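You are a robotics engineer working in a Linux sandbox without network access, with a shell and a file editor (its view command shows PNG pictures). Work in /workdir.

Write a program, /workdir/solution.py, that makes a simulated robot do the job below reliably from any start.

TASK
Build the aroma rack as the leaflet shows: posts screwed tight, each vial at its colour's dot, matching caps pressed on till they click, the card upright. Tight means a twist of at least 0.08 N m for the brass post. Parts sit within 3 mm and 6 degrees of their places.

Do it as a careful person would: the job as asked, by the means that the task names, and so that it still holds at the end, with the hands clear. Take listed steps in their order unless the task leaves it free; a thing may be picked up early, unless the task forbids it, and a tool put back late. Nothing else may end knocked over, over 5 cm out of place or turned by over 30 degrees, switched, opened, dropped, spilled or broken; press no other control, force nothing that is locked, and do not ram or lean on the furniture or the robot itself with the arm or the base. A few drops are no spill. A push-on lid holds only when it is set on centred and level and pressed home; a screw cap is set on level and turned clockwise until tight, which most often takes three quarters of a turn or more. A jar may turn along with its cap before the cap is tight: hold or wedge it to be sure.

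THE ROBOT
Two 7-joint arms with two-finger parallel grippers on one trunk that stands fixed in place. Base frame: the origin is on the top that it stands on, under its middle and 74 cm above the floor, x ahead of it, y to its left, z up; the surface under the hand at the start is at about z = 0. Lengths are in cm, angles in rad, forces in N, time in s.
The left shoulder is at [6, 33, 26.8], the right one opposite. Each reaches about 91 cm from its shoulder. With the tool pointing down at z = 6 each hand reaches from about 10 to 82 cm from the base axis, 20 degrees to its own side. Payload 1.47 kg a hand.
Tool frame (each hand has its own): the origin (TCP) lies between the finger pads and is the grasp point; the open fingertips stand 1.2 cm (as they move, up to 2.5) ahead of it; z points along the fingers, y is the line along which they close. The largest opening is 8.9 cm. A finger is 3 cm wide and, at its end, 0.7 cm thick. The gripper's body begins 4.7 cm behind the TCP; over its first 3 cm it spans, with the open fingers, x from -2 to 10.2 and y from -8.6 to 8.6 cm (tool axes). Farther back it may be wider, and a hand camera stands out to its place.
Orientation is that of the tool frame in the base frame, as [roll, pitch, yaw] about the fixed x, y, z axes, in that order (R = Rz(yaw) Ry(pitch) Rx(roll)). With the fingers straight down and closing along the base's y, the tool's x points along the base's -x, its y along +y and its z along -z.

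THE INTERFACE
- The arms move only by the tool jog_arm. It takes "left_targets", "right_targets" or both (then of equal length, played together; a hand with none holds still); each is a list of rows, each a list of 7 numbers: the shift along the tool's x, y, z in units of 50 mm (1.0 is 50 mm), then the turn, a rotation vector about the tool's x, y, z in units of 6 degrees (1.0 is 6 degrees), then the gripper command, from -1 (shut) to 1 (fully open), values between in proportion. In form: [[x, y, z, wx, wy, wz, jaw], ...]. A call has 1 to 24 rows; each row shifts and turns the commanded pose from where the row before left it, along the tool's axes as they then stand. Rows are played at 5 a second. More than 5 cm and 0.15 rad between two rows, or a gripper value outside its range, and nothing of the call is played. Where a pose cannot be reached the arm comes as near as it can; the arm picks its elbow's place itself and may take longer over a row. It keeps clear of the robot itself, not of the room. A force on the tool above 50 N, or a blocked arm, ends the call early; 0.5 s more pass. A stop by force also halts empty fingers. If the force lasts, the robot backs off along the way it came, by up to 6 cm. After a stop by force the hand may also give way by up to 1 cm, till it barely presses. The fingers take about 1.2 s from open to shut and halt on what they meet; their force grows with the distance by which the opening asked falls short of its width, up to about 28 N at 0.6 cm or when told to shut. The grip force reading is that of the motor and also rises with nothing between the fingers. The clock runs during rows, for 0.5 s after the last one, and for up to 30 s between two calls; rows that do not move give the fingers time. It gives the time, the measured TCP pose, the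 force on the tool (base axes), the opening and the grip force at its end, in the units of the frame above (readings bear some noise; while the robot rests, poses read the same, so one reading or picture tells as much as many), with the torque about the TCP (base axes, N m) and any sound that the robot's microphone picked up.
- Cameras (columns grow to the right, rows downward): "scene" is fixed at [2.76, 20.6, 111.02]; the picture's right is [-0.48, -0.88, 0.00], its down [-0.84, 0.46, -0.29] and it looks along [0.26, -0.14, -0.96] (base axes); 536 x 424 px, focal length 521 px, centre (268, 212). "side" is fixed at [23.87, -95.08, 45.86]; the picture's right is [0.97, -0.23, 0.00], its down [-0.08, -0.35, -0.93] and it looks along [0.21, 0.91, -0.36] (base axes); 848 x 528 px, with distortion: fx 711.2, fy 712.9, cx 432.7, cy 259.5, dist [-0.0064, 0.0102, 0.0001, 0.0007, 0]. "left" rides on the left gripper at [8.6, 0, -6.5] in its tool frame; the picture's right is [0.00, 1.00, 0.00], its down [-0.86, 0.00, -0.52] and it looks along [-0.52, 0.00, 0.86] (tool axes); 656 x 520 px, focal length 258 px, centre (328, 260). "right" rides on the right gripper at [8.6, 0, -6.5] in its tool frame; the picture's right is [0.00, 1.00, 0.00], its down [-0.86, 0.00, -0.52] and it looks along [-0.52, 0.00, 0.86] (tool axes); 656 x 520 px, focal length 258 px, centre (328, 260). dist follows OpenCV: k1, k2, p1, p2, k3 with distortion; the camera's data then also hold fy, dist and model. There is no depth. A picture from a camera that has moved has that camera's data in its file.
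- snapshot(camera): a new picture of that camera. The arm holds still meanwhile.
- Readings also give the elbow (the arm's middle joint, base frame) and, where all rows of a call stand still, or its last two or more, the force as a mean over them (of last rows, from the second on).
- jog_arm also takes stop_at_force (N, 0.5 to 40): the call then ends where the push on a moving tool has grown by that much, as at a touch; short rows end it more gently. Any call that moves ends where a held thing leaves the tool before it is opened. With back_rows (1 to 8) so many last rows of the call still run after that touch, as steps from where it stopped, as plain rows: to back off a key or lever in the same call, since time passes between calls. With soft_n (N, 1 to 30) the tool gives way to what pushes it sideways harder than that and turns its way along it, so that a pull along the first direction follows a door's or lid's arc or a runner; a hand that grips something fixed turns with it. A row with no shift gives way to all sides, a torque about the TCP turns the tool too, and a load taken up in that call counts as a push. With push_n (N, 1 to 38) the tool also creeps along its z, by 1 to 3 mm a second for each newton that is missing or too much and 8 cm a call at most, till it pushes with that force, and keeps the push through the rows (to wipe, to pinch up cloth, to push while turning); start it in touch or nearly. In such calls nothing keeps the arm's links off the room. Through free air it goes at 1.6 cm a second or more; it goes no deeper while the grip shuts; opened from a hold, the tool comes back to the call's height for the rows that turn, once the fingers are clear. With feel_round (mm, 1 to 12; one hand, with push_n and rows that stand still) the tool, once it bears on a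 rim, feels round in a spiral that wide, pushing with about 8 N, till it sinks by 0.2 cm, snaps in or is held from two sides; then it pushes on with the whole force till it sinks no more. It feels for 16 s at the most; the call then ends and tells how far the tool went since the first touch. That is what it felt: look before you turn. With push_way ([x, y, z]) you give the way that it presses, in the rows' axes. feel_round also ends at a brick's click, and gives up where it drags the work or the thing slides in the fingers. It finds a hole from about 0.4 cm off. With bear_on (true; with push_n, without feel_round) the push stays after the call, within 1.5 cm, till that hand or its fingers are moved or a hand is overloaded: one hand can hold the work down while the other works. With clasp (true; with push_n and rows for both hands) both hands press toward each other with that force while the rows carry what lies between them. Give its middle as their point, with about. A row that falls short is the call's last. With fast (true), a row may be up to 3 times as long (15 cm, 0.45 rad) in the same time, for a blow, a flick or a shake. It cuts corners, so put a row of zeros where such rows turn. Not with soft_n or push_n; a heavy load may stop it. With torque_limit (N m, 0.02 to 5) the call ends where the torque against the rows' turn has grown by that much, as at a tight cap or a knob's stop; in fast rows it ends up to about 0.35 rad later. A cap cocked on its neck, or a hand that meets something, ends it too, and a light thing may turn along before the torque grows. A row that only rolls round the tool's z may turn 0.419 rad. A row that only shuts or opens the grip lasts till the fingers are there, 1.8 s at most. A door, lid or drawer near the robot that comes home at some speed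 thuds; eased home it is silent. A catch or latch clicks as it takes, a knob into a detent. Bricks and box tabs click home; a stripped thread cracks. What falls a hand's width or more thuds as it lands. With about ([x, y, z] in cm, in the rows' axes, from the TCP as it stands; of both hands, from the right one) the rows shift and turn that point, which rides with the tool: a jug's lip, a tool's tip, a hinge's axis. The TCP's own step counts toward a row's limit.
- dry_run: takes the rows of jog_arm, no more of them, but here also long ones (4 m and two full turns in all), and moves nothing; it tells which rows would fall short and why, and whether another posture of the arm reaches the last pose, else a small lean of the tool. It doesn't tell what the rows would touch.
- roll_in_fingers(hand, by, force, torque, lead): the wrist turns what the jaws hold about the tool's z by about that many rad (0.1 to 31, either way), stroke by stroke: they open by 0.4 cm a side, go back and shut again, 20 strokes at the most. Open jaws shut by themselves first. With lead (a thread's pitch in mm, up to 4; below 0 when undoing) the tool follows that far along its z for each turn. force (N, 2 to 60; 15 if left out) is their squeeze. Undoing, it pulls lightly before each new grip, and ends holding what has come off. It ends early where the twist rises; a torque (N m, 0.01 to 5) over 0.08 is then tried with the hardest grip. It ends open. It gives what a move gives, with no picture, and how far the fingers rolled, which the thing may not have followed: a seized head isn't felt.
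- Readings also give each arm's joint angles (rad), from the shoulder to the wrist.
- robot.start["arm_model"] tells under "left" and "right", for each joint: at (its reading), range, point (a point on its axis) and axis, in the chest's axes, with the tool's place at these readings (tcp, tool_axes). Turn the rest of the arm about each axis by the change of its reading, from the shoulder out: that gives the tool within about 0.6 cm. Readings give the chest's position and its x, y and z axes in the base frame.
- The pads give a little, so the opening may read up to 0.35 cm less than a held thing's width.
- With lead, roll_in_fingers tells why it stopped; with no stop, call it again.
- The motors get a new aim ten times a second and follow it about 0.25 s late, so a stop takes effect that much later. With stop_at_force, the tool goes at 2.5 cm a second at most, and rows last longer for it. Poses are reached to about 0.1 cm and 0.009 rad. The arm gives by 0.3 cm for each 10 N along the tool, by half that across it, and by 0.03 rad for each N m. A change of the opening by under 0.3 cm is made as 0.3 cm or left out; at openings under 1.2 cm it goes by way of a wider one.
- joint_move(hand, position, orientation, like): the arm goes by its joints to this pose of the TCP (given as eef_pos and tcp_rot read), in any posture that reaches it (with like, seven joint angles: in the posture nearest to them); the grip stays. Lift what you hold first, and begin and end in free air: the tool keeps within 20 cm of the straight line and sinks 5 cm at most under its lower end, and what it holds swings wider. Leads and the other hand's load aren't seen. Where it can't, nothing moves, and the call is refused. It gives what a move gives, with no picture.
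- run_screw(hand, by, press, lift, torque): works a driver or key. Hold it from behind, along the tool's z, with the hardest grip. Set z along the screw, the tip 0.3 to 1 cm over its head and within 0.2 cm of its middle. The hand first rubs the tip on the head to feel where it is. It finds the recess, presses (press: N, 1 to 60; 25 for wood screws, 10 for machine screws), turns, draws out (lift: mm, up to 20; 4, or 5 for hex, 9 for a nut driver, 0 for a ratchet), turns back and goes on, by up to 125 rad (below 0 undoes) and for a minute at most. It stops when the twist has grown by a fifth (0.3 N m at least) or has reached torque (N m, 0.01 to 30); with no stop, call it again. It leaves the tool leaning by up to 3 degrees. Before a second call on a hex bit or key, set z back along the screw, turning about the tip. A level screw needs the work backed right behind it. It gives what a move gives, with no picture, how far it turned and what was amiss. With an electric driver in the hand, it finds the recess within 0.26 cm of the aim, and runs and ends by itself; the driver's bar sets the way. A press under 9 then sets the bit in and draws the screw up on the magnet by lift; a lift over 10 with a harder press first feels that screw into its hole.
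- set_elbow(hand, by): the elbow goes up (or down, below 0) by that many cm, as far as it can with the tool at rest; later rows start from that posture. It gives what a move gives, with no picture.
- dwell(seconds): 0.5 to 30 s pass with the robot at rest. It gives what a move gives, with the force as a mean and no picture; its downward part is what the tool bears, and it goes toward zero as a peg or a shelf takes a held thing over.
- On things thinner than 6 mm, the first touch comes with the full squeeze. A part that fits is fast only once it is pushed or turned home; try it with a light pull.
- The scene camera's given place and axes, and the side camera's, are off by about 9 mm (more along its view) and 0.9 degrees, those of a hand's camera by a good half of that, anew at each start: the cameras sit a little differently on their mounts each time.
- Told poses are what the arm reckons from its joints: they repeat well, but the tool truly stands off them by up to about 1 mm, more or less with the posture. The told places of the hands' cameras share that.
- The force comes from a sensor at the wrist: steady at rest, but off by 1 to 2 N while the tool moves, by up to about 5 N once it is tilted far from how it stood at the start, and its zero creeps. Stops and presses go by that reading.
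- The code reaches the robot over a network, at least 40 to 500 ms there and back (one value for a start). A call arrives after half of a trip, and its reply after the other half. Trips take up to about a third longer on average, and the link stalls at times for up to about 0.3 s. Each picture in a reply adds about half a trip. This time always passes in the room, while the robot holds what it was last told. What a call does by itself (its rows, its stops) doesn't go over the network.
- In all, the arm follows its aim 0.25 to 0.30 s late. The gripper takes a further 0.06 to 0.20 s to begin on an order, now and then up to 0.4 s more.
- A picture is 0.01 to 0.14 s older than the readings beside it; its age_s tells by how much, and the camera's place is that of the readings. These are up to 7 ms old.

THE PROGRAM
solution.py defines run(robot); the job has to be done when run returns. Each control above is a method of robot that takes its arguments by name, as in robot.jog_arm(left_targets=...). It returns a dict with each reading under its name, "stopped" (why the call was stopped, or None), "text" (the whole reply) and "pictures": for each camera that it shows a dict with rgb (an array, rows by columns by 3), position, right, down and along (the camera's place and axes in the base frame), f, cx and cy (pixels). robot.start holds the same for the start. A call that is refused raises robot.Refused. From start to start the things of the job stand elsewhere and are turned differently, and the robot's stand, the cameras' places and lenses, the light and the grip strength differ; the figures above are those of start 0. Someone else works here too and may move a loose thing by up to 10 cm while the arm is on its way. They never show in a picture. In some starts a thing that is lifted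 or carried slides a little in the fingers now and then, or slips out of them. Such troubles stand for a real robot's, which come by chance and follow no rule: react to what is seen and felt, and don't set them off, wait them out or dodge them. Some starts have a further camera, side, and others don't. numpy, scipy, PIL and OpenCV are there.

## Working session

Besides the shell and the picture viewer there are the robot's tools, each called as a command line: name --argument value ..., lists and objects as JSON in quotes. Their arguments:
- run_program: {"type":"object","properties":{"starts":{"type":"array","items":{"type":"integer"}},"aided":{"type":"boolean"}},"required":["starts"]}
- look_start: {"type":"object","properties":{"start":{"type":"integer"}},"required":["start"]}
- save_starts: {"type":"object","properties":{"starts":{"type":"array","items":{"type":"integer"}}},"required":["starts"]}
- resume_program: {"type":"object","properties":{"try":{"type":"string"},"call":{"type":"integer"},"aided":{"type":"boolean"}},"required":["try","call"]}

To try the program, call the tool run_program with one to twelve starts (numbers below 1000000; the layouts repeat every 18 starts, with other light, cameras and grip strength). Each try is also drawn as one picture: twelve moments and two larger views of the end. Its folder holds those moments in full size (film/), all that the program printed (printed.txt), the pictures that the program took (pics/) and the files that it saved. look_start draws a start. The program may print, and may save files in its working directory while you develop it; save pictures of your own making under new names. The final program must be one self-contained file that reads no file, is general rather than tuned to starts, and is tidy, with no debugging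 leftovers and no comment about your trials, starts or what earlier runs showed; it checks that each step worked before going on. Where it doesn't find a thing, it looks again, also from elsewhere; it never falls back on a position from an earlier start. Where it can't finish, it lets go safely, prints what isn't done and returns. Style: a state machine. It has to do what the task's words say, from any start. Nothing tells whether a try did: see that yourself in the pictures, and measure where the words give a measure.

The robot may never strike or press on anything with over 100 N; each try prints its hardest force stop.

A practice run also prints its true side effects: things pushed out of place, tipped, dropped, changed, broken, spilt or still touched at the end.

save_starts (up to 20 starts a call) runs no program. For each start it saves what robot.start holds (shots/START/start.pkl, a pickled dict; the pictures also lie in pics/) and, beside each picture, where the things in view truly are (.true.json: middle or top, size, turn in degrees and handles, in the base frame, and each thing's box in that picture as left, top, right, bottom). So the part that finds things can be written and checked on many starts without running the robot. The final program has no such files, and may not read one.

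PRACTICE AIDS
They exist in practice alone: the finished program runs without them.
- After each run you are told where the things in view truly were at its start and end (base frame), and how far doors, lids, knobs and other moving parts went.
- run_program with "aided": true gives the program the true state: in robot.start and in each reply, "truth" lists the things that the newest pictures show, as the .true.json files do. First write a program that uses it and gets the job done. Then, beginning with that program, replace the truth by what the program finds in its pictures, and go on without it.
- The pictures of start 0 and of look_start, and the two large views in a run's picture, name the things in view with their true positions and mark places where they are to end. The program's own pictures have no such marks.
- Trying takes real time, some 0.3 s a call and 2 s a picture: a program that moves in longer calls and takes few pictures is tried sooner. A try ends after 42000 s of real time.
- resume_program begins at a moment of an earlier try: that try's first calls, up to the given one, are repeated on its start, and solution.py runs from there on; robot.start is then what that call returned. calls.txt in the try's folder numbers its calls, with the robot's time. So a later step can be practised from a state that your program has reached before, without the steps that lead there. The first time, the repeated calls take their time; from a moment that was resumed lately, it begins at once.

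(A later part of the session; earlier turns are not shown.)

```bash
cd /workdir; ls; wc -l src/*.py; cat src/h_eyes.py
```

```text
data
dev
pics
runs
shots
solution.py
src
start0
v
   131 src/a_head.py
   127 src/b_arm.py
   237 src/c_world.py
   181 src/d_plan.py
   141 src/e_body.py
   250 src/f_see.py
   471 src/g_find.py
   215 src/h_eyes.py
   325 src/i_grip.py
   215 src/j_hands.py
   147 src/k_fit.py
   233 src/z_job.py
  2673 total


# ---------------------------------------------------------------------------------------------
# Looking
# ---------------------------------------------------------------------------------------------

CAMERA, SIGHT = np.array([8.6, 0, -6.5]), unit([-0.27, 0, 0.96])
# Where the right hand looks over its half of the table (x, y, yaw in degrees); the left mirrors it.
SURVEY = ((32, -36, 0), (28, -46, 90), (26, -18, -90), (24, -8, 0), (42, -12, 0), (30, -10, 100))
# Places on the right that the survey shows badly or not at all; those on the left mirror them.
NOOKS = ((2, -20), (4, -46), (-6, -32), (14, -52), (12, -24), (12, 0), (34, -52), (54, -20), (54, 0))
# From which sides each camera looks at the base to be calibrated (yaw, pitch, roll in degrees).
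CALIBRATION = ((-100, 22, 0), (-100, -22, 0), (0, 0, 25), (0, 0, -25), (100, 22, 0), (100, -22, 0))
SURE = 0.4


def camera_pose(picture):
    axes = np.array([picture["right"], picture["down"], picture["along"]], float).T
    return pose(picture["position"], Rotation.from_matrix(axes).as_matrix())


def aimed_at(point, rotation, distance):
    return pose(point - rotation @ (CAMERA + distance * SIGHT), rotation)


class Eyes:
    """Takes pictures with the hand cameras and keeps the world's poses true to them."""

    def __init__(self, body):
        self.body, self.planner, self.world = body, body.planner, body.planner.world
        self.mounts = {hand: np.eye(4) for hand in HANDS}
        self.tool_from_camera = {hand: inverse(camera_pose(body.reading["pictures"][hand])) @ body.tool(hand)
                                 for hand in HANDS}

    def snap(self, hand):
        picture = self.body.robot.snapshot(camera=hand)["pictures"][hand]
        told = camera_pose(picture)
        return View(picture, told, hand, told @ self.tool_from_camera[hand], self.body.opening(hand), self.mounts)

    def visit(self, hands, tools, costs):
        """Takes a picture from the cheapest of the tool poses that a hand gets to; gives [view] or []."""
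        body, tools, options = self.body, np.array(tools), []
        free = np.flatnonzero(np.min(self.planner.hand_gaps(tools, OPEN), 0) > 1.9)
        free = free[np.argsort(np.asarray(costs)[free], kind="stable")[:40]]
        for hand in hands if len(free) else ():
            postures, strain = self.planner.postures(hand, tools[free, None], OPEN)
            effort = 0.1 * np.abs(postures - body.posture(hand)).max(1) + 0.4 * body.is_parked(hand)
            options += [(cost, hand, tools[index], posture) for cost, index, posture
                        in zip(strain + effort + np.asarray(costs)[free], free, postures) if cost < np.inf]
        for _, hand, tool, posture in sorted(options, key=lambda option: option[0])[:2]:
            try:
                body.reach(hand, tool, posture, OPEN)
            except NoWay as trouble:
                note("visit", trouble)
                continue
            return [self.snap(hand)]
        note("no view", hands, tools[0, :3, 3])
        return []

    def survey(self, hand, lean=-15):
        side, views = 1 if hand == "right" else -1, []
        for x, y, yaw in SURVEY:
            tools = [pose((x, (y + inward) * side, 24), tool_down(yaw * side * DEG, lean * DEG))
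                     for inward in (0, 4, 8, 12)]
            views += self.visit([hand], tools, 0.1 * np.arange(4))
        return views

    def calibrate(self, views):
        """Finds how the cameras sit on the hands by looking at the base from many sides."""
        world, close = self.world, []
        target = apply(world.base.pose, (ROW_X, 0, BASE[2]))
        for hand in sorted(HANDS, key=self.body.is_parked):
            bearing = heading(target - self.planner.arms[hand].foot)
            for yaw, pitch, roll in CALIBRATION:
                tools = [aimed_at(target, tool_down(bearing + (yaw + swing) * DEG, pitch * share * DEG,
                                                    roll * share * DEG), distance)
                         for distance, share, swing in itertools.product((18, 22), (1, 0.6), (0, 20, -20))]
                close += self.visit([hand], tools, 0.1 * np.arange(len(tools)))
        frame, doubt = world.base.pose, doubt_of(1, 0.6, 0.06, 0.05)
        for _ in range(3):
            frame = fit(OUTLINES["base"], frame, views + close, doubt, WIDE, calibrate=MOUNT_DOUBT)
        score = merit(world.base, frame, close or views, [])
        note("calibrated", score, len(close), *[np.r_[m[:3, 3], turn_vector(m[:3, :3]) / DEG] for m in self.mounts.values()],
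             part=world.base, frame=frame)
        if score < 0.6:
            self.mounts.update({hand: np.eye(4) for hand in HANDS})
            raise Trouble("the cameras could not be calibrated")
        world.set_base(frame)

    def look_at(self, point, earlier=(), without=(), axis=None, distances=(15, 19, 24)):
        """A close, unhindered view of the point, from another side than the earlier views and across the axis."""
        tools = np.array([aimed_at(point, tool_down(yaw * DEG, pitch * DEG), distance) for distance in distances
                          for yaw in range(0, 360, 30) for pitch in (-30, -15, 0, 15)])
        eyes = (tools @ (*CAMERA, 1))[:, :3]
        sights = unit(eyes - point)
        costs = 0.04 * np.linalg.norm(eyes - point, axis=1) + 2 * np.maximum(0, 0.85 - sights[:, 2])
        for view in earlier:
            costs += 3 * np.maximum(0, 0.7 - np.linalg.norm(sights - unit(view.frame[:3, 3] - point), axis=1))
        if axis is not None:
            costs += 2 * np.abs(sights @ axis)
        around = point + np.vstack([np.zeros(3), 1.5 * np.eye(3)[:2], -1.5 * np.eye(3)[:2]])
        solids = [solid for solid in self.world.things(without) + self.world.frame + self.world.room()
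                  if solid.distance(point) < 25]
        costs += [0.6 * np.any([solid.hides(around, eye) for solid in solids] or [[False]], 0).sum() for eye in eyes]
        return self.visit(HANDS, tools, costs)

    def study(self, part):
        """Looks closely at a part from two sides and fits it afresh; tells whether it is there."""
        views, fallen, axis = [], is_fallen(part), part.pose[:3, 2]
        if part.kind == "cap":
            axis = unit(np.cross(EZ, axis))
        for _ in range(2):
            views += self.look_at(middle_of(part), views, [part], axis if fallen else None)
        if fallen and views:
            part.pose = best_fallen(part, [part.pose], views, self.world, self.world.things([part]))
        self.review(views, [part])
        return bool(views) and (self.confirm(part, views) or self.detect([part], views, middle_of(part)))

    def appearance(self, part):
        """The part's outline and what may hide it; base and rail count as one once they are joined."""
        world = self.world
        if part is world.base and world.rail.seat is not None:
            return OUTLINES["rack"], world.things([world.base, world.rail])
        if part is world.card and is_lying(part.pose):
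            return OUTLINES["dotted card"], world.things([part])
        return OUTLINES[part.kind], world.things([part])

    def refit(self, part, views):
        """Fits a resting part again from where it was: how well that holds, and its pose."""
        (outline, hiders), frame = self.appearance(part), part.pose
        if part.kind not in PAINTED:
            loose = tilt(frame) > 0.7 * DEG
            doubt = doubt_of(0.3, 0.05 if loose else 0.005, 0.01 if loose else 0.0005, 0.03)
            frame = fit(outline, frame, views, doubt, hiders=hiders)
            if part is self.world.card:
                frame = laid_flat(frame, self.world)
        elif is_fallen(part):
            frame = fit_lying(outline, frame, middle_of(part), views, NEAR, hiders, 0.02, 0.01)
        else:
            frame = fit(outline, frame, views, doubt_of(0.4, 0.005, 0.003, 1e-3), hiders=hiders)
        return merit(part, frame, views, hiders, outline), frame

    def confirm(self, part, views, least=SURE):
        """Moves a resting part to where the views show it; tells whether it is about where it was."""
        score, frame = self.refit(part, views)
        note("confirm", part.name, score, frame[:3, 3] - part.pose[:3, 3], part=part, frame=frame)
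        if score > least:
            self.world.place(part, frame)
        return score > least

    def in_view(self, part, views):
        """How much of the part's outline the views should show."""
        (outline, hiders), farthest = self.appearance(part), 28 + 0.5 * SHAPES[part.kind][0].half[0]
        return max([len(outline.seen(part.pose, view, hiders)[0]) / len(outline.points) for view in views
                    if length(view.frame[:3, 3] - middle_of(part)) < farthest], default=0)

    def review(self, views, without):
        """Brings the board and the loose parts up to date that the views show well; notes those that are gone."""
        world = self.world
        if views:
            world.board = fit(OUTLINES["board"], world.board, views, doubt_of(0.03, 1e-3, 1e-4, 3e-4), CLOSE,
                              hiders=world.things())
        for part in world.parts:
            if part not in without and part.pose is not None and part.seat is None and self.in_view(part, views) > 0.45:
                score, frame = self.refit(part, views)
                if score > SURE:
                    world.place(part, frame)
                elif score < SURE / 2:
                    note("doubt", part.name, score, part=part, frame=part.pose)
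                    part.doubted = True

    def detect(self, parts, views, around=None, fallen=True):
        """Searches the views for parts of one kind, all over or around a point; tells whether all were found."""
        world, kind = self.world, parts[0].kind
        top = TopView() if around is None else patch_around(around, 16 + SHAPES[kind][0].half[0])
        for part in parts:
            if part.pose is not None:
                part.last = middle_of(part)
            world.place(part, None)
        if kind not in PAINTED:
            finder = {"base": find_base, "rail": find_rail, "card": find_card}[kind]
            world.place(parts[0], finder(views, world, top))
        else:
            frames = find_standing(parts, views, world, top)
            found = allot(parts, frames, views, world)
            for group in [parts] if kind == "post" else [[part] for part in parts]:
                if fallen and (kind == "post" or found.get(group[0], (0,))[0] < 0.55):
                    frames += find_fallen(group, views, world, top)
            for part, (score, frame) in (allot(parts, frames, views, world) if fallen else found).items():
                note("detect", part.name, score, frame[:3, 3], part=part, frame=frame) if score < 0.55 or len(parts) == 1 else None
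                world.place(part, frame if score > SURE else None)
                part.doubted = score < 0.55
        return all(part.pose is not None for part in parts)

    def seek(self, part):
        """Looks for a part: where it was last, then all over the table, then in every nook."""
        last, views = part.last if part.pose is None else middle_of(part), []
        if last is not None:
            last = np.array([*last[:2], 1.5])
            for distances in ((26, 30), (26, 30), (20, 26, 32)):
                views += self.look_at(last, views, [part], distances=distances)
                if len(views) > 1 and self.detect([part], views, last):
                    return
            for hand in sorted(HANDS, key=self.body.is_parked):
                views = self.survey(hand, -5)
                if views and self.detect([part], views):
                    return
        side = 1 if part.kind in ("cap", "card") else -1
        for x, y in [(x, y * mirror) for mirror in (side, -side) for x, y in NOOKS]:
            point = np.array([x, y, 1.0])
            views = self.look_at(point, distances=(22, 28, 34))
            views += self.look_at(point, views, distances=(22, 28, 34))
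            if views and self.detect([part], views, point):
                return
        raise Hopeless(f"the {part.name} is nowhere to be seen")
```

```bash
cd /workdir; cat src/g_find.py; cat src/c_world.py
```

```text
# ---------------------------------------------------------------------------------------------
# Finding the parts in pictures
# ---------------------------------------------------------------------------------------------

TABLE_LOW, TABLE_HIGH = np.array([-14.0, -68.0]), np.array([76.0, 70.0])
PIN_CONTRAST, HOLLOW_SHADE, FILLING = 12.0, 0.16, np.linspace(1.2, 4.0, 6)
# Steps along, up and about a fallen part from which it is fitted again.
RESTARTS = np.array([(x, 0, z, 0, lean, 0) for x, z, lean in (
    (0, 0, 0), (0.6, 0, 0), (-0.6, 0, 0), (0, 0.6, 0), (0, -0.6, 0), (0, 0, 0.25), (0, 0, -0.25))], float)
MOUNT_DOUBT = np.array([0.3, 0.3, 0.8, 0.01, 0.01, 0.01])
# Radius, lower and upper end of the coloured stretch of the round parts.
PAINTED = {"post": (POST_RADIUS, 0, POST_SHOULDER), "vial": (VIAL_RADIUS, *BAND), "cap": (CAP_RADIUS, 0, CAP_RIM)}


class TopView:
    """A patch of the table as a grid, on which pictures are laid out as if seen from above."""

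    def __init__(self, low=TABLE_LOW, high=TABLE_HIGH, step=0.15):
        self.low, self.step = np.maximum(low, TABLE_LOW), step
        axes = [np.arange(a, max(b, a + 1), step) for a, b in zip(self.low, np.minimum(high, TABLE_HIGH))]
        self.points = np.stack(np.meshgrid(*axes, [0.0], indexing="ij"), -1)[:, :, 0].astype(np.float32)

    def lay(self, view, image, height):
        """The image on the grid at that height, and how much each cell of it is worth."""
        frame = view.frame.astype(np.float32)
        offsets = self.points - frame[:3, 3]
        offsets[..., 2] += height
        local = cv2.transform(offsets, frame[:3, :3].T)
        pixels = view.centre.astype(np.float32) + view.focus * local[..., :2] / np.maximum(local[..., 2:], 0.1)
        steepness = -offsets[..., 2] / np.sqrt(np.einsum("ijk,ijk->ij", offsets, offsets))
        worth = view.read(view.clear, pixels / 8) * np.clip(5 * (steepness - 0.5), 0, 1)
        return view.read(image, pixels), worth * cv2.inRange(pixels, (4, 4), tuple(view.size - 5.0)) / 255

    def edge_field(self, views, height):
        """The edges that the views agree on at that height, as doubled angles of their normals."""
        field, total = 0.0, 0.0
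        for view in views:
            lab, worth = self.lay(view, view.lab, height)
            dx, dy = (cv2.Sobel(lab, -1, *order, scale=1 / 8) for order in ((0, 1), (1, 0)))
            xx, yy, xy = ((a * b).sum(-1) for a, b in ((dx, dx), (dy, dy), (dx, dy)))
            field = field + np.dstack([xx - yy, 2 * xy]) * (worth / (xx + yy + 1.5 ** 2))[..., None]
            total = total + worth
        return field / np.maximum(total, min(len(views), 1.5))[..., None]

    def match(self, field, outline, yaw=0.0):
        """For each cell, how well the edges follow a flat outline that is centred on it."""
        cells = np.round((outline.points @ turn(EZ * yaw).T)[:, :2] / self.step).astype(int)
        angles = 2 * (np.arctan2(outline.tangents[:, 1], outline.tangents[:, 0]) + yaw)
        half = np.abs(cells).max(0)
        result = 0.0
        for channel, weights in enumerate((np.cos(angles), np.sin(angles))):
            kernel = np.zeros(2 * half + 1, np.float32)
            np.add.at(kernel, tuple((cells + half).T), -weights / len(cells))
            result = result + cv2.filter2D(field[..., channel], -1, kernel, borderType=cv2.BORDER_CONSTANT)
        return result

    def rings(self, field, radius):
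        return self.match(field, Outline([], 0.1).circles(radius, [0], 0, 0))

    def peaks(self, scores, count, apart=1.2, least=0.0):
        size = 2 * round(apart / self.step) + 1
        tops = (scores >= cv2.dilate(scores, np.ones((size, size), np.uint8))) & (scores > least)
        return self.points[tops][np.argsort(-scores[tops])[:count]].astype(float)

    def read(self, scores, points):
        cells = ((points[..., :2] - self.low) / self.step)[..., ::-1].astype(np.float32)
        return cv2.remap(scores, cells, None, cv2.INTER_LINEAR)

    def rows(self, combs, count, yaws):
        """Poses at which rows of five circles, given as (ring scores, sideways offset), fit best."""
        middles = self.peaks(combs[0][0], 60)
        if not len(middles):
            return []
        along = np.array([level(yaw) for yaw in yaws])
        scores = np.mean([np.sqrt(np.maximum(self.read(cv2.dilate(rings, None), middles[:, None] + x * along
                                                       + y * np.cross(EZ, along)), 0))
                          for rings, y in combs for x in HOLES], 0)
        return [(scores[index].max(), flat_pose(*middles[index], yaws[scores[index].argmax()]))
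                for index in np.argsort(-scores.max(1))[:count]]

    def colour_map(self, views, colour, height):
        """How much the views agree on seeing the colour at that height over each cell."""
        agreed, total = 0.0, 0.0
        for view in views:
            layer, worth = self.lay(view, view.likeness(colour), height)
            agreed, total = agreed + layer * worth, total + worth
        return agreed / np.maximum(total, 0.7)


def patch_around(point, reach):
    return TopView(point[:2] - reach, point[:2] + reach)


def middle_of(part, frame=None):
    frame = part.pose if frame is None else frame
    return apply(frame, EZ * HEIGHTS[part.kind] / 2)


def is_fallen(part):
    return part.kind in PAINTED and abs(part.pose[2, 2]) < 0.97


def nearest_views(views, point, count, hiders=()):
    views = [view for view in views if view.shows(point[None], hiders, 12)[0]]
    return sorted(views, key=lambda view: length(view.frame[:3, 3] - point))[:count]


def doubt_of(shift, rise, lean, spin):
    return np.array([shift, shift, rise, lean, lean, spin])


def fit_lying(outline, frame, middle, views, reaches, hiders=(), rise=0.3, lean=0.15):
    """Fits a round part that lies on its side, or leans on a low edge."""
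    pivot = flat_pose(*middle, heading(frame[:3, 2]))
    return fit(outline, frame, views, np.array([0.6, 0.6, rise, 1e-3, lean, 0.25]), reaches, pivot, hiders)


def colour_share(part, frame, views, hiders=(), colour=None):
    """How much of the part's coloured stretch has its colour, if the part were at that pose."""
    radius, low, high = PAINTED[part.kind]
    outward = np.array([level(angle) for angle in np.arange(16) * math.pi / 8])
    shares = np.array([0.2, 0.4, 0.6, 0.8])
    points = (radius * outward + np.multiply.outer(low + shares * (high - low), EZ)[:, None]).reshape(-1, 3)
    normals = np.tile(outward, (4, 1))
    if part.kind != "vial":
        points = np.vstack([points, 0.7 * radius * outward + high * EZ, 0.7 * radius * outward])
        normals = np.vstack([normals, np.tile(EZ, (16, 1)), np.tile(-EZ, (16, 1))])
    points, normals, found = apply(frame, points), normals @ frame[:3, :3].T, []
    for view in views:
        shown = view.shows(points, hiders) & ((unit(view.frame[:3, 3] - points) * normals).sum(1) > 0.25)
        if shown.any():
            image = view.likeness(colour or part.colour or "brass")
            found += list(view.read(image, view.project(points[shown])[None])[0])
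    return float(np.mean(found)) if len(found) >= 4 else None


def find_board(views):
    """Matches the board's edges and rings; beyond its end lies warmer wood, unlike beyond the table's."""
    top, outline = TopView(step=0.25), Outline([], 1.0).rectangle(BOARD, 0, 0, BOARD_TOP)
    field, warmth = top.edge_field(views, BOARD_TOP), cv2.blur(top.colour_map(views, "warm", BOARD_TOP), (9, 90))
    rings = cv2.dilate(top.rings(top.edge_field(views, BOARD_TOP + RING_HEIGHT), RING_RADIUS), None, iterations=2)
    beyond, within = (top.read(warmth, top.points - (BOARD[1] / 2 + step) * EY) for step in (2.5, -2.5))
    likely = (np.abs(top.points[..., 0] - 33) < 14) & (np.abs(top.points[..., 1]) < 20)
    scores = {}
    for yaw in np.arange(-6, 6.1, 0.5) * DEG:
        ringed = sum(top.read(rings, top.points + turn(EZ * yaw) @ (x, y, 0)) for x, y in BOARD_RINGS)
        scores[yaw] = likely * (top.match(field, outline, yaw) + 0.2 * ringed + np.minimum(beyond - within, 0.04))
    yaw = max(scores, key=lambda angle: scores[angle].max())
    note("board", scores[yaw].max(), np.where(np.abs(top.points[..., 1] - top.points.reshape(-1, 3)[scores[yaw].argmax()][1]) > 3, scores[yaw], 0).max())
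    frame = flat_pose(*top.points.reshape(-1, 3)[scores[yaw].argmax()], yaw)
    frame = fit(outline, frame, views, doubt_of(0.5, 1e-3, 1e-4, 0.01))
    return frame if support(outline, frame, views)[0] > 0.15 else None


def find_base(views, world, top):
    """Looks in each view by itself, so that the cameras need not be calibrated yet."""
    guesses, outline = [], OUTLINES["base" if world.rail.seat is None else "rack"]
    for view in views:
        field = top.edge_field([view], BASE[2] + 0.5)
        dots, yaws = top.rings(field, 0.8), np.arange(360) * DEG
        if world.rail.seat is None:
            rows = top.rows([(top.rings(field, HOLE_RADIUS), 0.0), (dots, DOT_Y - ROW_Y)], 2, yaws)
        else:
            rows = [(score, frame @ flat_pose(x, 0, 0, yaw) @ pose((0, ROW_Y - DOT_Y, 0)))
                    for score, frame in top.rows([(dots, 0.0)], 1, yaws) for x in HOLES[1:4] for yaw in (0, math.pi)]
        guesses += [(score, frame, view) for score, frame in rows]
    found = []
    for _, frame, view in sorted(guesses, key=lambda guess: -guess[0])[:5 if world.rail.seat is None else 18]:
        frame = fit(outline, frame @ pose((-ROW_X, -ROW_Y, 0.5)), [view], doubt_of(1.0, 0.6, 0.06, 0.05))
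        score, amount = support(outline, frame, [view])
        if score > 0.45 and amount > 0.4 and dot_colours(frame, [view]):
            found.append((score * min(amount, 0.8), frame))
    return max(found, key=lambda entry: entry[0])[1] if found else None


def dot_colours(base, views):
    """The colours of the dots, from the plain end of the base to its card slot; None if unclear."""
    ring = np.array([0.35 * level(angle) for angle in range(6)])
    points = apply(base, (ring + np.array([(ROW_X + x, DOT_Y, DOT_Z) for x in HOLES])[:, None]).reshape(-1, 3))
    table = np.zeros((5, 5))
    for view in views:
        shown = view.shows(points)
        for index, colour in enumerate(COLOURS):
            values = view.read(view.likeness(colour), view.project(points)[None])[0] * shown
            table[:, index] += values.reshape(5, -1).mean(1)
    rows, columns = linear_sum_assignment(-table)
    return [COLOURS[index] for index in columns] if np.sort(table[rows, columns])[1] > 0.4 else None


def bedded(part, frame, world):
    """A flat part's pose, with the fit's small errors of height and tilt taken out."""
    under = apply(frame, COVERS[part.kind][:, :3]) - COVERS[part.kind][:, 3:] * EZ
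    floors, floor = world.floor(under), float(world.floor(frame[:3, 3]))
    if floors.max() == floor and np.abs(under[:, 2] - floor).max() < 0.4:
        return pose((*frame[:2, 3], floor), align(frame[:3, 2], EZ) @ frame[:3, :3])
    return shifted(frame, max(0.0, (floors - under[:, 2]).max()) * EZ)


def find_rail(views, world, top):
    """Looks in all views together, then in each by itself, which also finds a rail that leans on something."""
    outline, hiders, found = OUTLINES["rail"], world.things([world.rail]), []
    pockets = apply(world.base.pose, [(ROW_X + x, ROW_Y, 0) for x in HOLES])
    free = np.all([np.linalg.norm((top.points - pocket)[..., :2], axis=-1) > 1.5 for pocket in pockets], 0)
    starts = [(world.base.pose @ world.free_seats(world.rail)[0], views)]
    for group in [views] + [[view] for view in nearest_views(views, top.points.mean((0, 1)), 4)]:
        for floor in (BOARD_TOP, 0.4, 0.0, 2.0, BOARD_TOP + BASE[2]):
            rings = top.rings(top.edge_field(group, floor + RAIL[2]), HOLE_RADIUS) * free
            rows = top.rows([(rings, 0.0)], 2, np.arange(180) * DEG)
            starts += [(shifted(frame, floor * EZ), group) for _, frame in rows]
        while starts:
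            frame, seen_in = starts.pop()
            near = nearest_views(views, frame[:3, 3], 5) or views
            if seen_in is not views:
                frame = fit(outline, frame, seen_in, doubt_of(1.0, 1.0, 0.1, 0.05), WIDE[2:], hiders=hiders)
            frame = fit(outline, frame, near, doubt_of(1.0, 0.4, 0.05, 0.05), hiders=hiders)
            score, amount = support(outline, frame, near, hiders)
            sunk = bedded(world.rail, frame, world)[2, 3] - frame[2, 3] > 0.5
            found.append((0.0 if sunk else score * min(1, amount / 0.6), frame))
        score, frame = max(found, key=lambda entry: entry[0])
        if score > 0.7:
            break
    return bedded(world.rail, frame, world) if score > 0.45 else None


def fit_card_in_slot(slot, views, hiders):
    """Fits the card in a slot, in which it has play to lean: how well that holds, and its pose."""
    doubt, found = np.array([0.15, 0.06, 0.02, 0.05, 0.003, 0.015]), []
    for angle in symmetric(0, 2.5, 5):
        frame = fit(OUTLINES["card"], slot @ pose(rotation=turn(EX * angle * DEG)), views, doubt, NEAR, slot, hiders)
        score, amount = support(OUTLINES["card"], frame, views, hiders)
        found.append((score * min(1, amount / 0.3), frame))
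    return max(found, key=lambda entry: entry[0])


def find_card(views, world, top):
    """Looks for the card upright in its stand or its slot, and else wherever it may have fallen."""
    hiders, found = world.things([world.card]), [(0.35, None)]
    for slot in world.card_slots():
        near = nearest_views(views, apply(slot, 7 * EZ), 4)
        found += [fit_card_in_slot(slot, near, hiders)] if near else []
    if max(score for score, _ in found) < 0.55:
        found += find_fallen_card(views, world, top)
    return max(found, key=lambda entry: entry[0])[1]


def dot_rows(view, top):
    """Poses, as (score, pose), at which a level card would show its row of dots where the view has one."""
    yaws, rows = np.arange(0, 360, 4) * DEG, []
    steps = np.multiply.outer(CARD_DOTS[:, 2] - CARD_DOTS[2, 2], [level(yaw) for yaw in yaws])
    for height in (0.3, 1.4, 3.4, 6.0, 9.0, 12.5):
        maps = [cv2.blur(top.colour_map([view], colour, height), (3, 3)) for colour in HUES]
        middles = top.peaks(maps[2], 8, 0.5, 0.1)
        if len(middles):
            scores = np.mean([np.sqrt(top.read(image, middles[:, None] + step)) for image, step in zip(maps, steps)], 0)
            middle, yaw = np.unravel_index(scores.argmax(), scores.shape)
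            rows.append((scores.max(), lying_pose(middles[middle] + height * EZ, yaws[yaw]) @ pose(-CARD_DOTS[2])))
    return [row for row in rows if row[0] > 0.62]


def find_fallen_card(views, world, top):
    """Poses, as (score, pose), of a card that lies or leans; its y points up."""
    outline, hiders, found = OUTLINES["dotted card"], world.things([world.card]), []
    rows = [(score, frame, view) for view in views for score, frame in dot_rows(view, top)]
    for _, start, view in sorted(rows, key=lambda row: -row[0])[:4]:
< truncated lines 267-416 >
...d in SHAPES[part.kind]], 0)
    stations -= HEIGHTS[part.kind] / 2
    middle, along = middle_of(part, frame), level(heading(frame[:3, 2]))
    leans = np.arange(-36, 36.1, 0.5) * DEG
    floors = world.floor(middle + np.outer(stations, along))
    heights = (floors + np.outer(1 / np.cos(leans), radii) - np.outer(np.sin(leans), stations)).max(1)
    best = np.argmin(heights + np.sin(leans) * (radii ** 2 @ stations) / (radii ** 2).sum())
    axis = along * math.cos(leans[best]) + EZ * math.sin(leans[best])
    return axis_pose(np.array([*middle[:2], heights[best]]) + stations[0] * axis, axis)


def best_fallen(part, starts, views, world, hiders):
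    """Fits a fallen part from several guesses, at rest on the floor and free, and keeps the pose that explains most."""
    outline, centre = OUTLINES["open cap" if part.kind == "cap" else part.kind], EZ * sum(PAINTED[part.kind][1:]) / 2

    def fits(frame):
        options = [(rested(part, frame, world), 0.04)] + [(frame, 0.3)] * (len(views) > 1)
        return [fit_lying(outline, start, apply(start, centre), views, NEAR, hiders, rise, rise / 2)
                for start, rise in options]

    def evidence(frame):
        score, amount = support(outline, frame, views, hiders)
        hover = middle_of(part, frame)[2] - middle_of(part, rested(part, frame, world))[2]
        return ((score - 0.3) * amount / len(views) + 0.18 * END_EVIDENCE[part.kind](frame, views, hiders)
                - 0.06 * min(abs(hover), 1) + 0.4 * min(hover + 0.1, 0))

    frame = max([found for start in starts for found in fits(start)], key=evidence)
    if support(outline, frame, views, hiders)[0] > 0.3:
        pivot = flat_pose(*apply(frame, centre), heading(frame[:3, 2]))
        starts = [pivot @ twist(step) @ inverse(pivot) @ frame for step in RESTARTS]
        frame = max([frame] + [found for start in starts for found in fits(start)], key=evidence)
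    other = max(fits(end_for_end(part, frame)), key=evidence)
    return other if evidence(other) > evidence(frame) + 0.02 else frame


def find_fallen(parts, views, world, top):
    """Poses at which round parts of one kind and colour may lie or lean."""
    part, hiders, frames = parts[0], world.things(parts), []
    for spot in colour_spots(part, views, world, top, PAINTED[part.kind][0] + np.arange(4.0))[:4 + 2 * len(parts)]:
        near = nearest_views(views, spot, 4)
        if near:
            frames.append(best_fallen(part, fallen_guesses(part, spot, near, world), near, world, hiders))
    return frames


def allot(parts, frames, views, world):
    """Gives each part the pose that suits it best, if any does; no two parts share a place."""
    hiders = world.things(parts)
    options = [(merit(part, frame, nearest_views(views, middle_of(part, frame), 4, hiders), hiders, by_colour=True),
                part, frame) for part in parts for frame in frames]
    found = {}
    for score, part, frame in sorted(options, key=lambda option: -option[0]):
        apart = all(length(middle_of(part, frame) - middle_of(other, found[other][1])) > 1.4 for other in found)
        if score > 0.1 and part not in found and apart:
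            found[part] = score, frame
    return found

# ---------------------------------------------------------------------------------------------
# The kit, the work board and the room
# ---------------------------------------------------------------------------------------------
# A part's frame has its origin in the middle of its foot and z up; x runs along the base (toward
# the card slot), the rail and the card.

BOARD = np.array([32.0, 80.0, 0.9])
BOARD_TOP = BOARD[2]
BOARD_CUPS = [(-2.5, 25), (-5.5, 32), (4.5, 25), (-12.5, 32), (1.5, 32)]
BOARD_RINGS = [(-10.4, 25), (-10.4, -25)]
BOARD_CARD_STAND = (9.5, -28)
CUP_RADIUS, CUP_HEIGHT, RING_RADIUS, RING_HEIGHT = 1.72, 2.2, 1.33, 1.0
CARD_STAND = np.array([1.5, 6.0, 1.2])

BASE = np.array([38.0, 7.8, 2.2])
RAIL = np.array([28.0, 4.0, 0.9])
CARD = np.array([7.0, 0.3, 9.0])
# The card's coloured dots, which both of its faces bear, and their radius.
CARD_DOTS, CARD_DOT_RADIUS = np.array([(2.13, CARD[1] / 2, 6.6 - 1.1 * row) for row in range(5)]), 0.4
HOLES = 4.4 * np.arange(-2, 3)
HOLE_RADIUS, PIN_HOLE_RADIUS, PIN_HOLE_X = 1.275, 0.42, 12.6
ROW_X, ROW_Y, DOT_Y, DOT_Z = -4.0, 0.3, -2.81, 2.265
DOT_RADIUS, DOT_RIM_RADIUS, POCKET_DEPTH = 0.65, 0.87, 1.0
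STUD_RADIUS, STUD_HEIGHT = 0.3, 1.0
SLOT_X, HOLDER, SLOT = 14.38, np.array([7.96, 1.18, 1.18]), np.array([7.3, 0.34])
POST_RADIUS, POST_SHOULDER, PIN_RADIUS, PIN_TOP, POST_LENGTH = 0.79, 4.2, 0.385, 5.2, 5.6
VIAL_RADIUS, BAND, STOPPER_RADIUS, STOPPER, VIAL_LENGTH = 1.21, (6.28, 8.48), 0.96, (8.65, 9.6), 9.7
CAP_RADIUS, CAP_BORE, CAP_RIM, CAP_HEIGHT, CAP_SEAT = 1.33, 1.0, 1.74, 1.85, 8.58
HEIGHTS = {"base": BASE[2], "rail": RAIL[2], "card": CARD[2], "post": POST_LENGTH, "vial": VIAL_LENGTH,
           "cap": CAP_HEIGHT}
COLOURS = ("red", "yellow", "green", "purple", "black")


class Solid:
    """A box, or a cylinder about its z, given by its middle's pose and its half sizes."""

    def __init__(self, frame, half, is_round=False):
        self.frame, self.half, self.is_round = frame, np.array(half, float), is_round
        self.extent = np.abs(frame[:3, :3]) @ self.half
        self.ball = (*frame[:3, 3], length(self.half))

    def moved(self, frame):
        return Solid(frame @ self.frame, self.half, self.is_round)

    def distance(self, points):
        local = (points - self.frame[:3, 3]) @ self.frame[:3, :3]
        if self.is_round:
            beyond = np.stack([np.hypot(local[..., 0], local[..., 1]), np.abs(local[..., 2])], -1)
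            beyond -= self.half[1:]
        else:
            beyond = np.abs(local) - self.half
        return np.linalg.norm(np.maximum(beyond, 0), axis=-1) + np.minimum(beyond.max(-1), 0)

    def hides(self, points, eye, slack=0.04):
        """Which of the points lie behind the solid as seen from the eye."""
        start = (points - self.frame[:3, 3]) @ self.frame[:3, :3]
        way = (eye - self.frame[:3, 3]) @ self.frame[:3, :3] - start + 1e-9
        half = self.half - slack
        a, b = (-half - start) / way, (half - start) / way
        enter, leave = np.minimum(a, b), np.maximum(a, b)
        if self.is_round:
            square = (way[:, :2] ** 2).sum(1)
            nearest = -(start * way)[:, :2].sum(1) / square
            chord = (half[0] ** 2 - (start[:, :2] ** 2).sum(1)) / square + nearest ** 2
            chord = np.sign(chord) * np.sqrt(np.abs(chord))
            enter[:, 0], leave[:, 0] = nearest - chord, nearest + chord
        return np.maximum(enter.max(1), 0) < np.minimum(leave.min(1), 1)


def near_sight(solids, points, eye):
    """Those of the solids that come near enough to the lines from the points to the eye to hide any."""
    balls, middle = np.array([solid.ball for solid in solids]), points.mean(0)
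    offsets, way = balls[:, :3] - middle, eye - middle
    offsets -= np.outer(np.clip(offsets @ way / (way @ way), 0, 1), way)
    spread = np.linalg.norm(points - middle, axis=1).max()
    return itertools.compress(solids, np.linalg.norm(offsets, axis=1) < balls[:, 3] + spread)


def box(size, x=0.0, y=0.0, z=0.0):
    return Solid(pose((x, y, z + size[2] / 2)), np.array(size) / 2)


def cylinder(radius, height, x=0.0, y=0.0, z=0.0):
    return Solid(pose((x, y, z + height / 2)), (radius, radius, height / 2), True)


def clearance(solids, spheres, limit=6.0):
    """The least gap between the solids and each set of spheres, at most the limit."""
    points, radii = spheres[..., :3].reshape(-1, 3), spheres[..., 3].ravel()
    gaps = np.full(len(points), limit)
    pad = radii + limit
    low, high = points.min(0) - pad.max(), points.max(0) + pad.max()
    for solid in solids:
        middle = solid.frame[:3, 3]
        if (middle + solid.extent < low).any() or (middle - solid.extent > high).any():
            continue
        near = np.flatnonzero(points[:, 2] - pad < middle[2] + solid.extent[2])
        for axis in (1, 0):
            near = near[np.abs(points[near, axis] - middle[axis]) < pad[near] + solid.extent[axis]]
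        gaps[near] = np.minimum(gaps[near], solid.distance(points[near]) - radii[near])
    return gaps.reshape(spheres.shape[:-1]).min(-1)


def place_spheres(frames, spheres):
    """The spheres as they stand in each of the frames."""
    centres = np.swapaxes(frames[..., :3, :3] @ spheres[:, :3].T, -1, -2) + frames[..., None, :3, 3]
    return np.concatenate([centres, np.broadcast_to(spheres[:, 3:], centres.shape[:-1] + (1,))], -1)


def sphere_grid(xs, ys, zs, radius):
    return np.array([point + (radius,) for point in itertools.product(xs, ys, zs)], float)


SHAPES = {
    "base": [box(BASE), box(HOLDER, SLOT_X, ROW_Y, BASE[2])] + [
        cylinder(STUD_RADIUS, STUD_HEIGHT, ROW_X + x, ROW_Y, BASE[2]) for x in (-PIN_HOLE_X, PIN_HOLE_X)],
    "rail": [box(RAIL)],
    "card": [box(CARD)],
    "post": [cylinder(POST_RADIUS, POST_SHOULDER), cylinder(PIN_RADIUS, POST_LENGTH)],
    "vial": [cylinder(VIAL_RADIUS, BAND[1]), cylinder(STOPPER_RADIUS, STOPPER[1])],
    "cap": [cylinder(CAP_RADIUS, CAP_RIM)]}
COVERS = {
    "base": sphere_grid(np.linspace(-18.5, 18.5, 32), (-3.4, 0, 3.4), (0.6, 1.6), 0.6),
    "rail": sphere_grid(np.linspace(-13.6, 13.6, 30), (-1.55, 1.55), (0.45,), 0.45),
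    "card": sphere_grid(np.linspace(-3.3, 3.3, 7), (0,), np.linspace(0.2, 8.8, 6), 0.2),
    "post": sphere_grid((0,), (0,), np.linspace(0.8, 4.8, 6), POST_RADIUS),
    "vial": sphere_grid((0,), (0,), np.linspace(1.2, 8.5, 8), VIAL_RADIUS),
    "cap": np.array([tuple(0.45 * level(a))[:2] + (0.92, 0.92) for a in np.arange(6) * 60 * DEG])}
MAST = [cylinder(5.2, 5.5), cylinder(4.2, 10), box((20, 6.4, 3.8), -2.5, 0, 9.4),
        Solid(axis_pose((-8.4, 0, 40), (-13.8, 0, 56)), (2.5, 2.5, 30), True),
        box((24, 22, 40), -12, 0, 68)]


class Part:
    """One part of the kit; pose is None while its place is unknown."""

    def __init__(self, kind, colour=None, number=None):
        self.kind, self.colour, self.pose = kind, colour, None
        self.name = " ".join(str(word) for word in (colour, kind, number) if word)
        self.last = self.seat = None
        self.done = self.doubted = False

    def solids(self):
        return [] if self.pose is None else [solid.moved(self.pose) for solid in SHAPES[self.kind]]


class World:
    """What is known about the places of the parts, the board and the room around it."""

    def __init__(self):
        self.board, self.least_y, self.frame, self.feet = None, -13.0, list(MAST), []
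        self.base, self.rail, self.card = Part("base"), Part("rail"), Part("card")
        self.posts = [Part("post", number=number) for number in (1, 2)]
        self.vials = [Part("vial", colour) for colour in COLOURS]
        self.caps = [Part("cap", colour) for colour in COLOURS]
        self.parts = [self.base, *self.posts, self.rail, *self.vials, *self.caps, self.card]
        self.dots = None

    def set_base(self, frame):
        """Places the base and every part that is seated on it."""
        self.base.pose = frame
        for part in self.parts:
            if part.seat is not None:
                part.pose = None if frame is None else frame @ part.seat

    def place(self, part, frame):
        if part is self.base:
            self.set_base(frame)
        part.pose, part.doubted = frame, False

    def free_seats(self, part):
        """Where the part may go, as poses on the base."""
        if part.kind == "post":
            seats = [flat_pose(ROW_X + x, ROW_Y, BASE[2]) for x in (-PIN_HOLE_X, PIN_HOLE_X)]
            return [seat for seat in seats if not any(np.array_equal(post.seat, seat) for post in self.posts)]
        if part.kind == "rail":
            return [flat_pose(ROW_X, ROW_Y, BASE[2] + POST_SHOULDER)]
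        if part.kind == "card":
            return [flat_pose(SLOT_X, ROW_Y, BASE[2])]
        height = BASE[2] - POCKET_DEPTH + (CAP_SEAT if part.kind == "cap" else 0)
        return [flat_pose(ROW_X + HOLES[self.dots.index(part.colour)], ROW_Y, height)]

    def seat_under(self, part):
        """The free seat in which the part stands already, if there is one."""
        for seat in self.free_seats(part):
            off = inverse(self.base.pose @ seat) @ part.pose
            if length(off[:2, 3]) < 0.35 and off[2, 3] < 0.7 and tilt(off) < 7 * DEG:
                return seat
        return None

    def card_slots(self):
        """The card's poses in its stand on the board and in its slot on the base."""
        stand = self.board @ flat_pose(*BOARD_CARD_STAND, BOARD_TOP, -math.pi / 2)
        return [stand] + ([] if self.base.pose is None else [self.base.pose @ self.free_seats(self.card)[0]])

    def on_board(self, points, inset=0.0):
        local = apply(inverse(self.board), points)
        return (np.abs(local[..., :2]) < BOARD[:2] / 2 - inset).all(-1)

    def is_perched(self, part):
        """Whether the part is a post that lies across the board's edge."""
        ends = apply(part.pose, [-0.8 * EZ, (POST_LENGTH + 0.8) * EZ])
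        return part.kind == "post" and is_lying(part.pose) and self.on_board(ends).sum() == 1

    def floor(self, points):
        """The height of what bears a thing at these places: the base, the board or the table."""
        heights = np.where(self.on_board(points), BOARD_TOP, 0.0)
        if self.base.pose is None:
            return heights
        on_base = (np.abs(apply(inverse(self.base.pose), points)[..., :2]) < BASE[:2] / 2).all(-1)
        return np.where(on_base, self.base.pose[2, 3] + BASE[2], heights)

    def ground(self):
        table = [box((400, 400, 20), z=-20)]
        return table + ([box((44, 100, 12), 32, -3)] if self.board is None else [box(BOARD).moved(self.board)])

    def holders(self):
        if self.board is None:
            return []
        solids = [cylinder(CUP_RADIUS, CUP_HEIGHT, x, y, BOARD_TOP) for x, y in BOARD_CUPS]
        solids += [cylinder(RING_RADIUS, RING_HEIGHT, x, y, BOARD_TOP) for x, y in BOARD_RINGS]
        solids.append(box(CARD_STAND, *BOARD_CARD_STAND, BOARD_TOP))
        return [solid.moved(self.board) for solid in solids]

    def room(self):
        """Walls, sill and leaflet around the board, or around all its likely places while unseen."""
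        slope = turn(EY * math.atan2(14.6, 26.5))
        leaflet = Solid(pose(np.array([24.7, -38.5, 13.25]) + slope @ (4, 0, 0), slope), (4.2, 22, 15.6))
        solids = [box((200, 20, 200), 0, 72), box((20, 300, 200), 49), box((12, 150, 6), 39, -49, 30),
                  leaflet, box((16, 44, 12), 32, -38.5)]
        boards = [flat_pose(29, y, 0) for y in (self.least_y, 9)] if self.board is None else [self.board]
        return [solid.moved(board) for board in boards for solid in solids]

    def things(self, without=()):
        return self.feet + self.holders() + [s for part in self.parts if part not in without for s in part.solids()]
```

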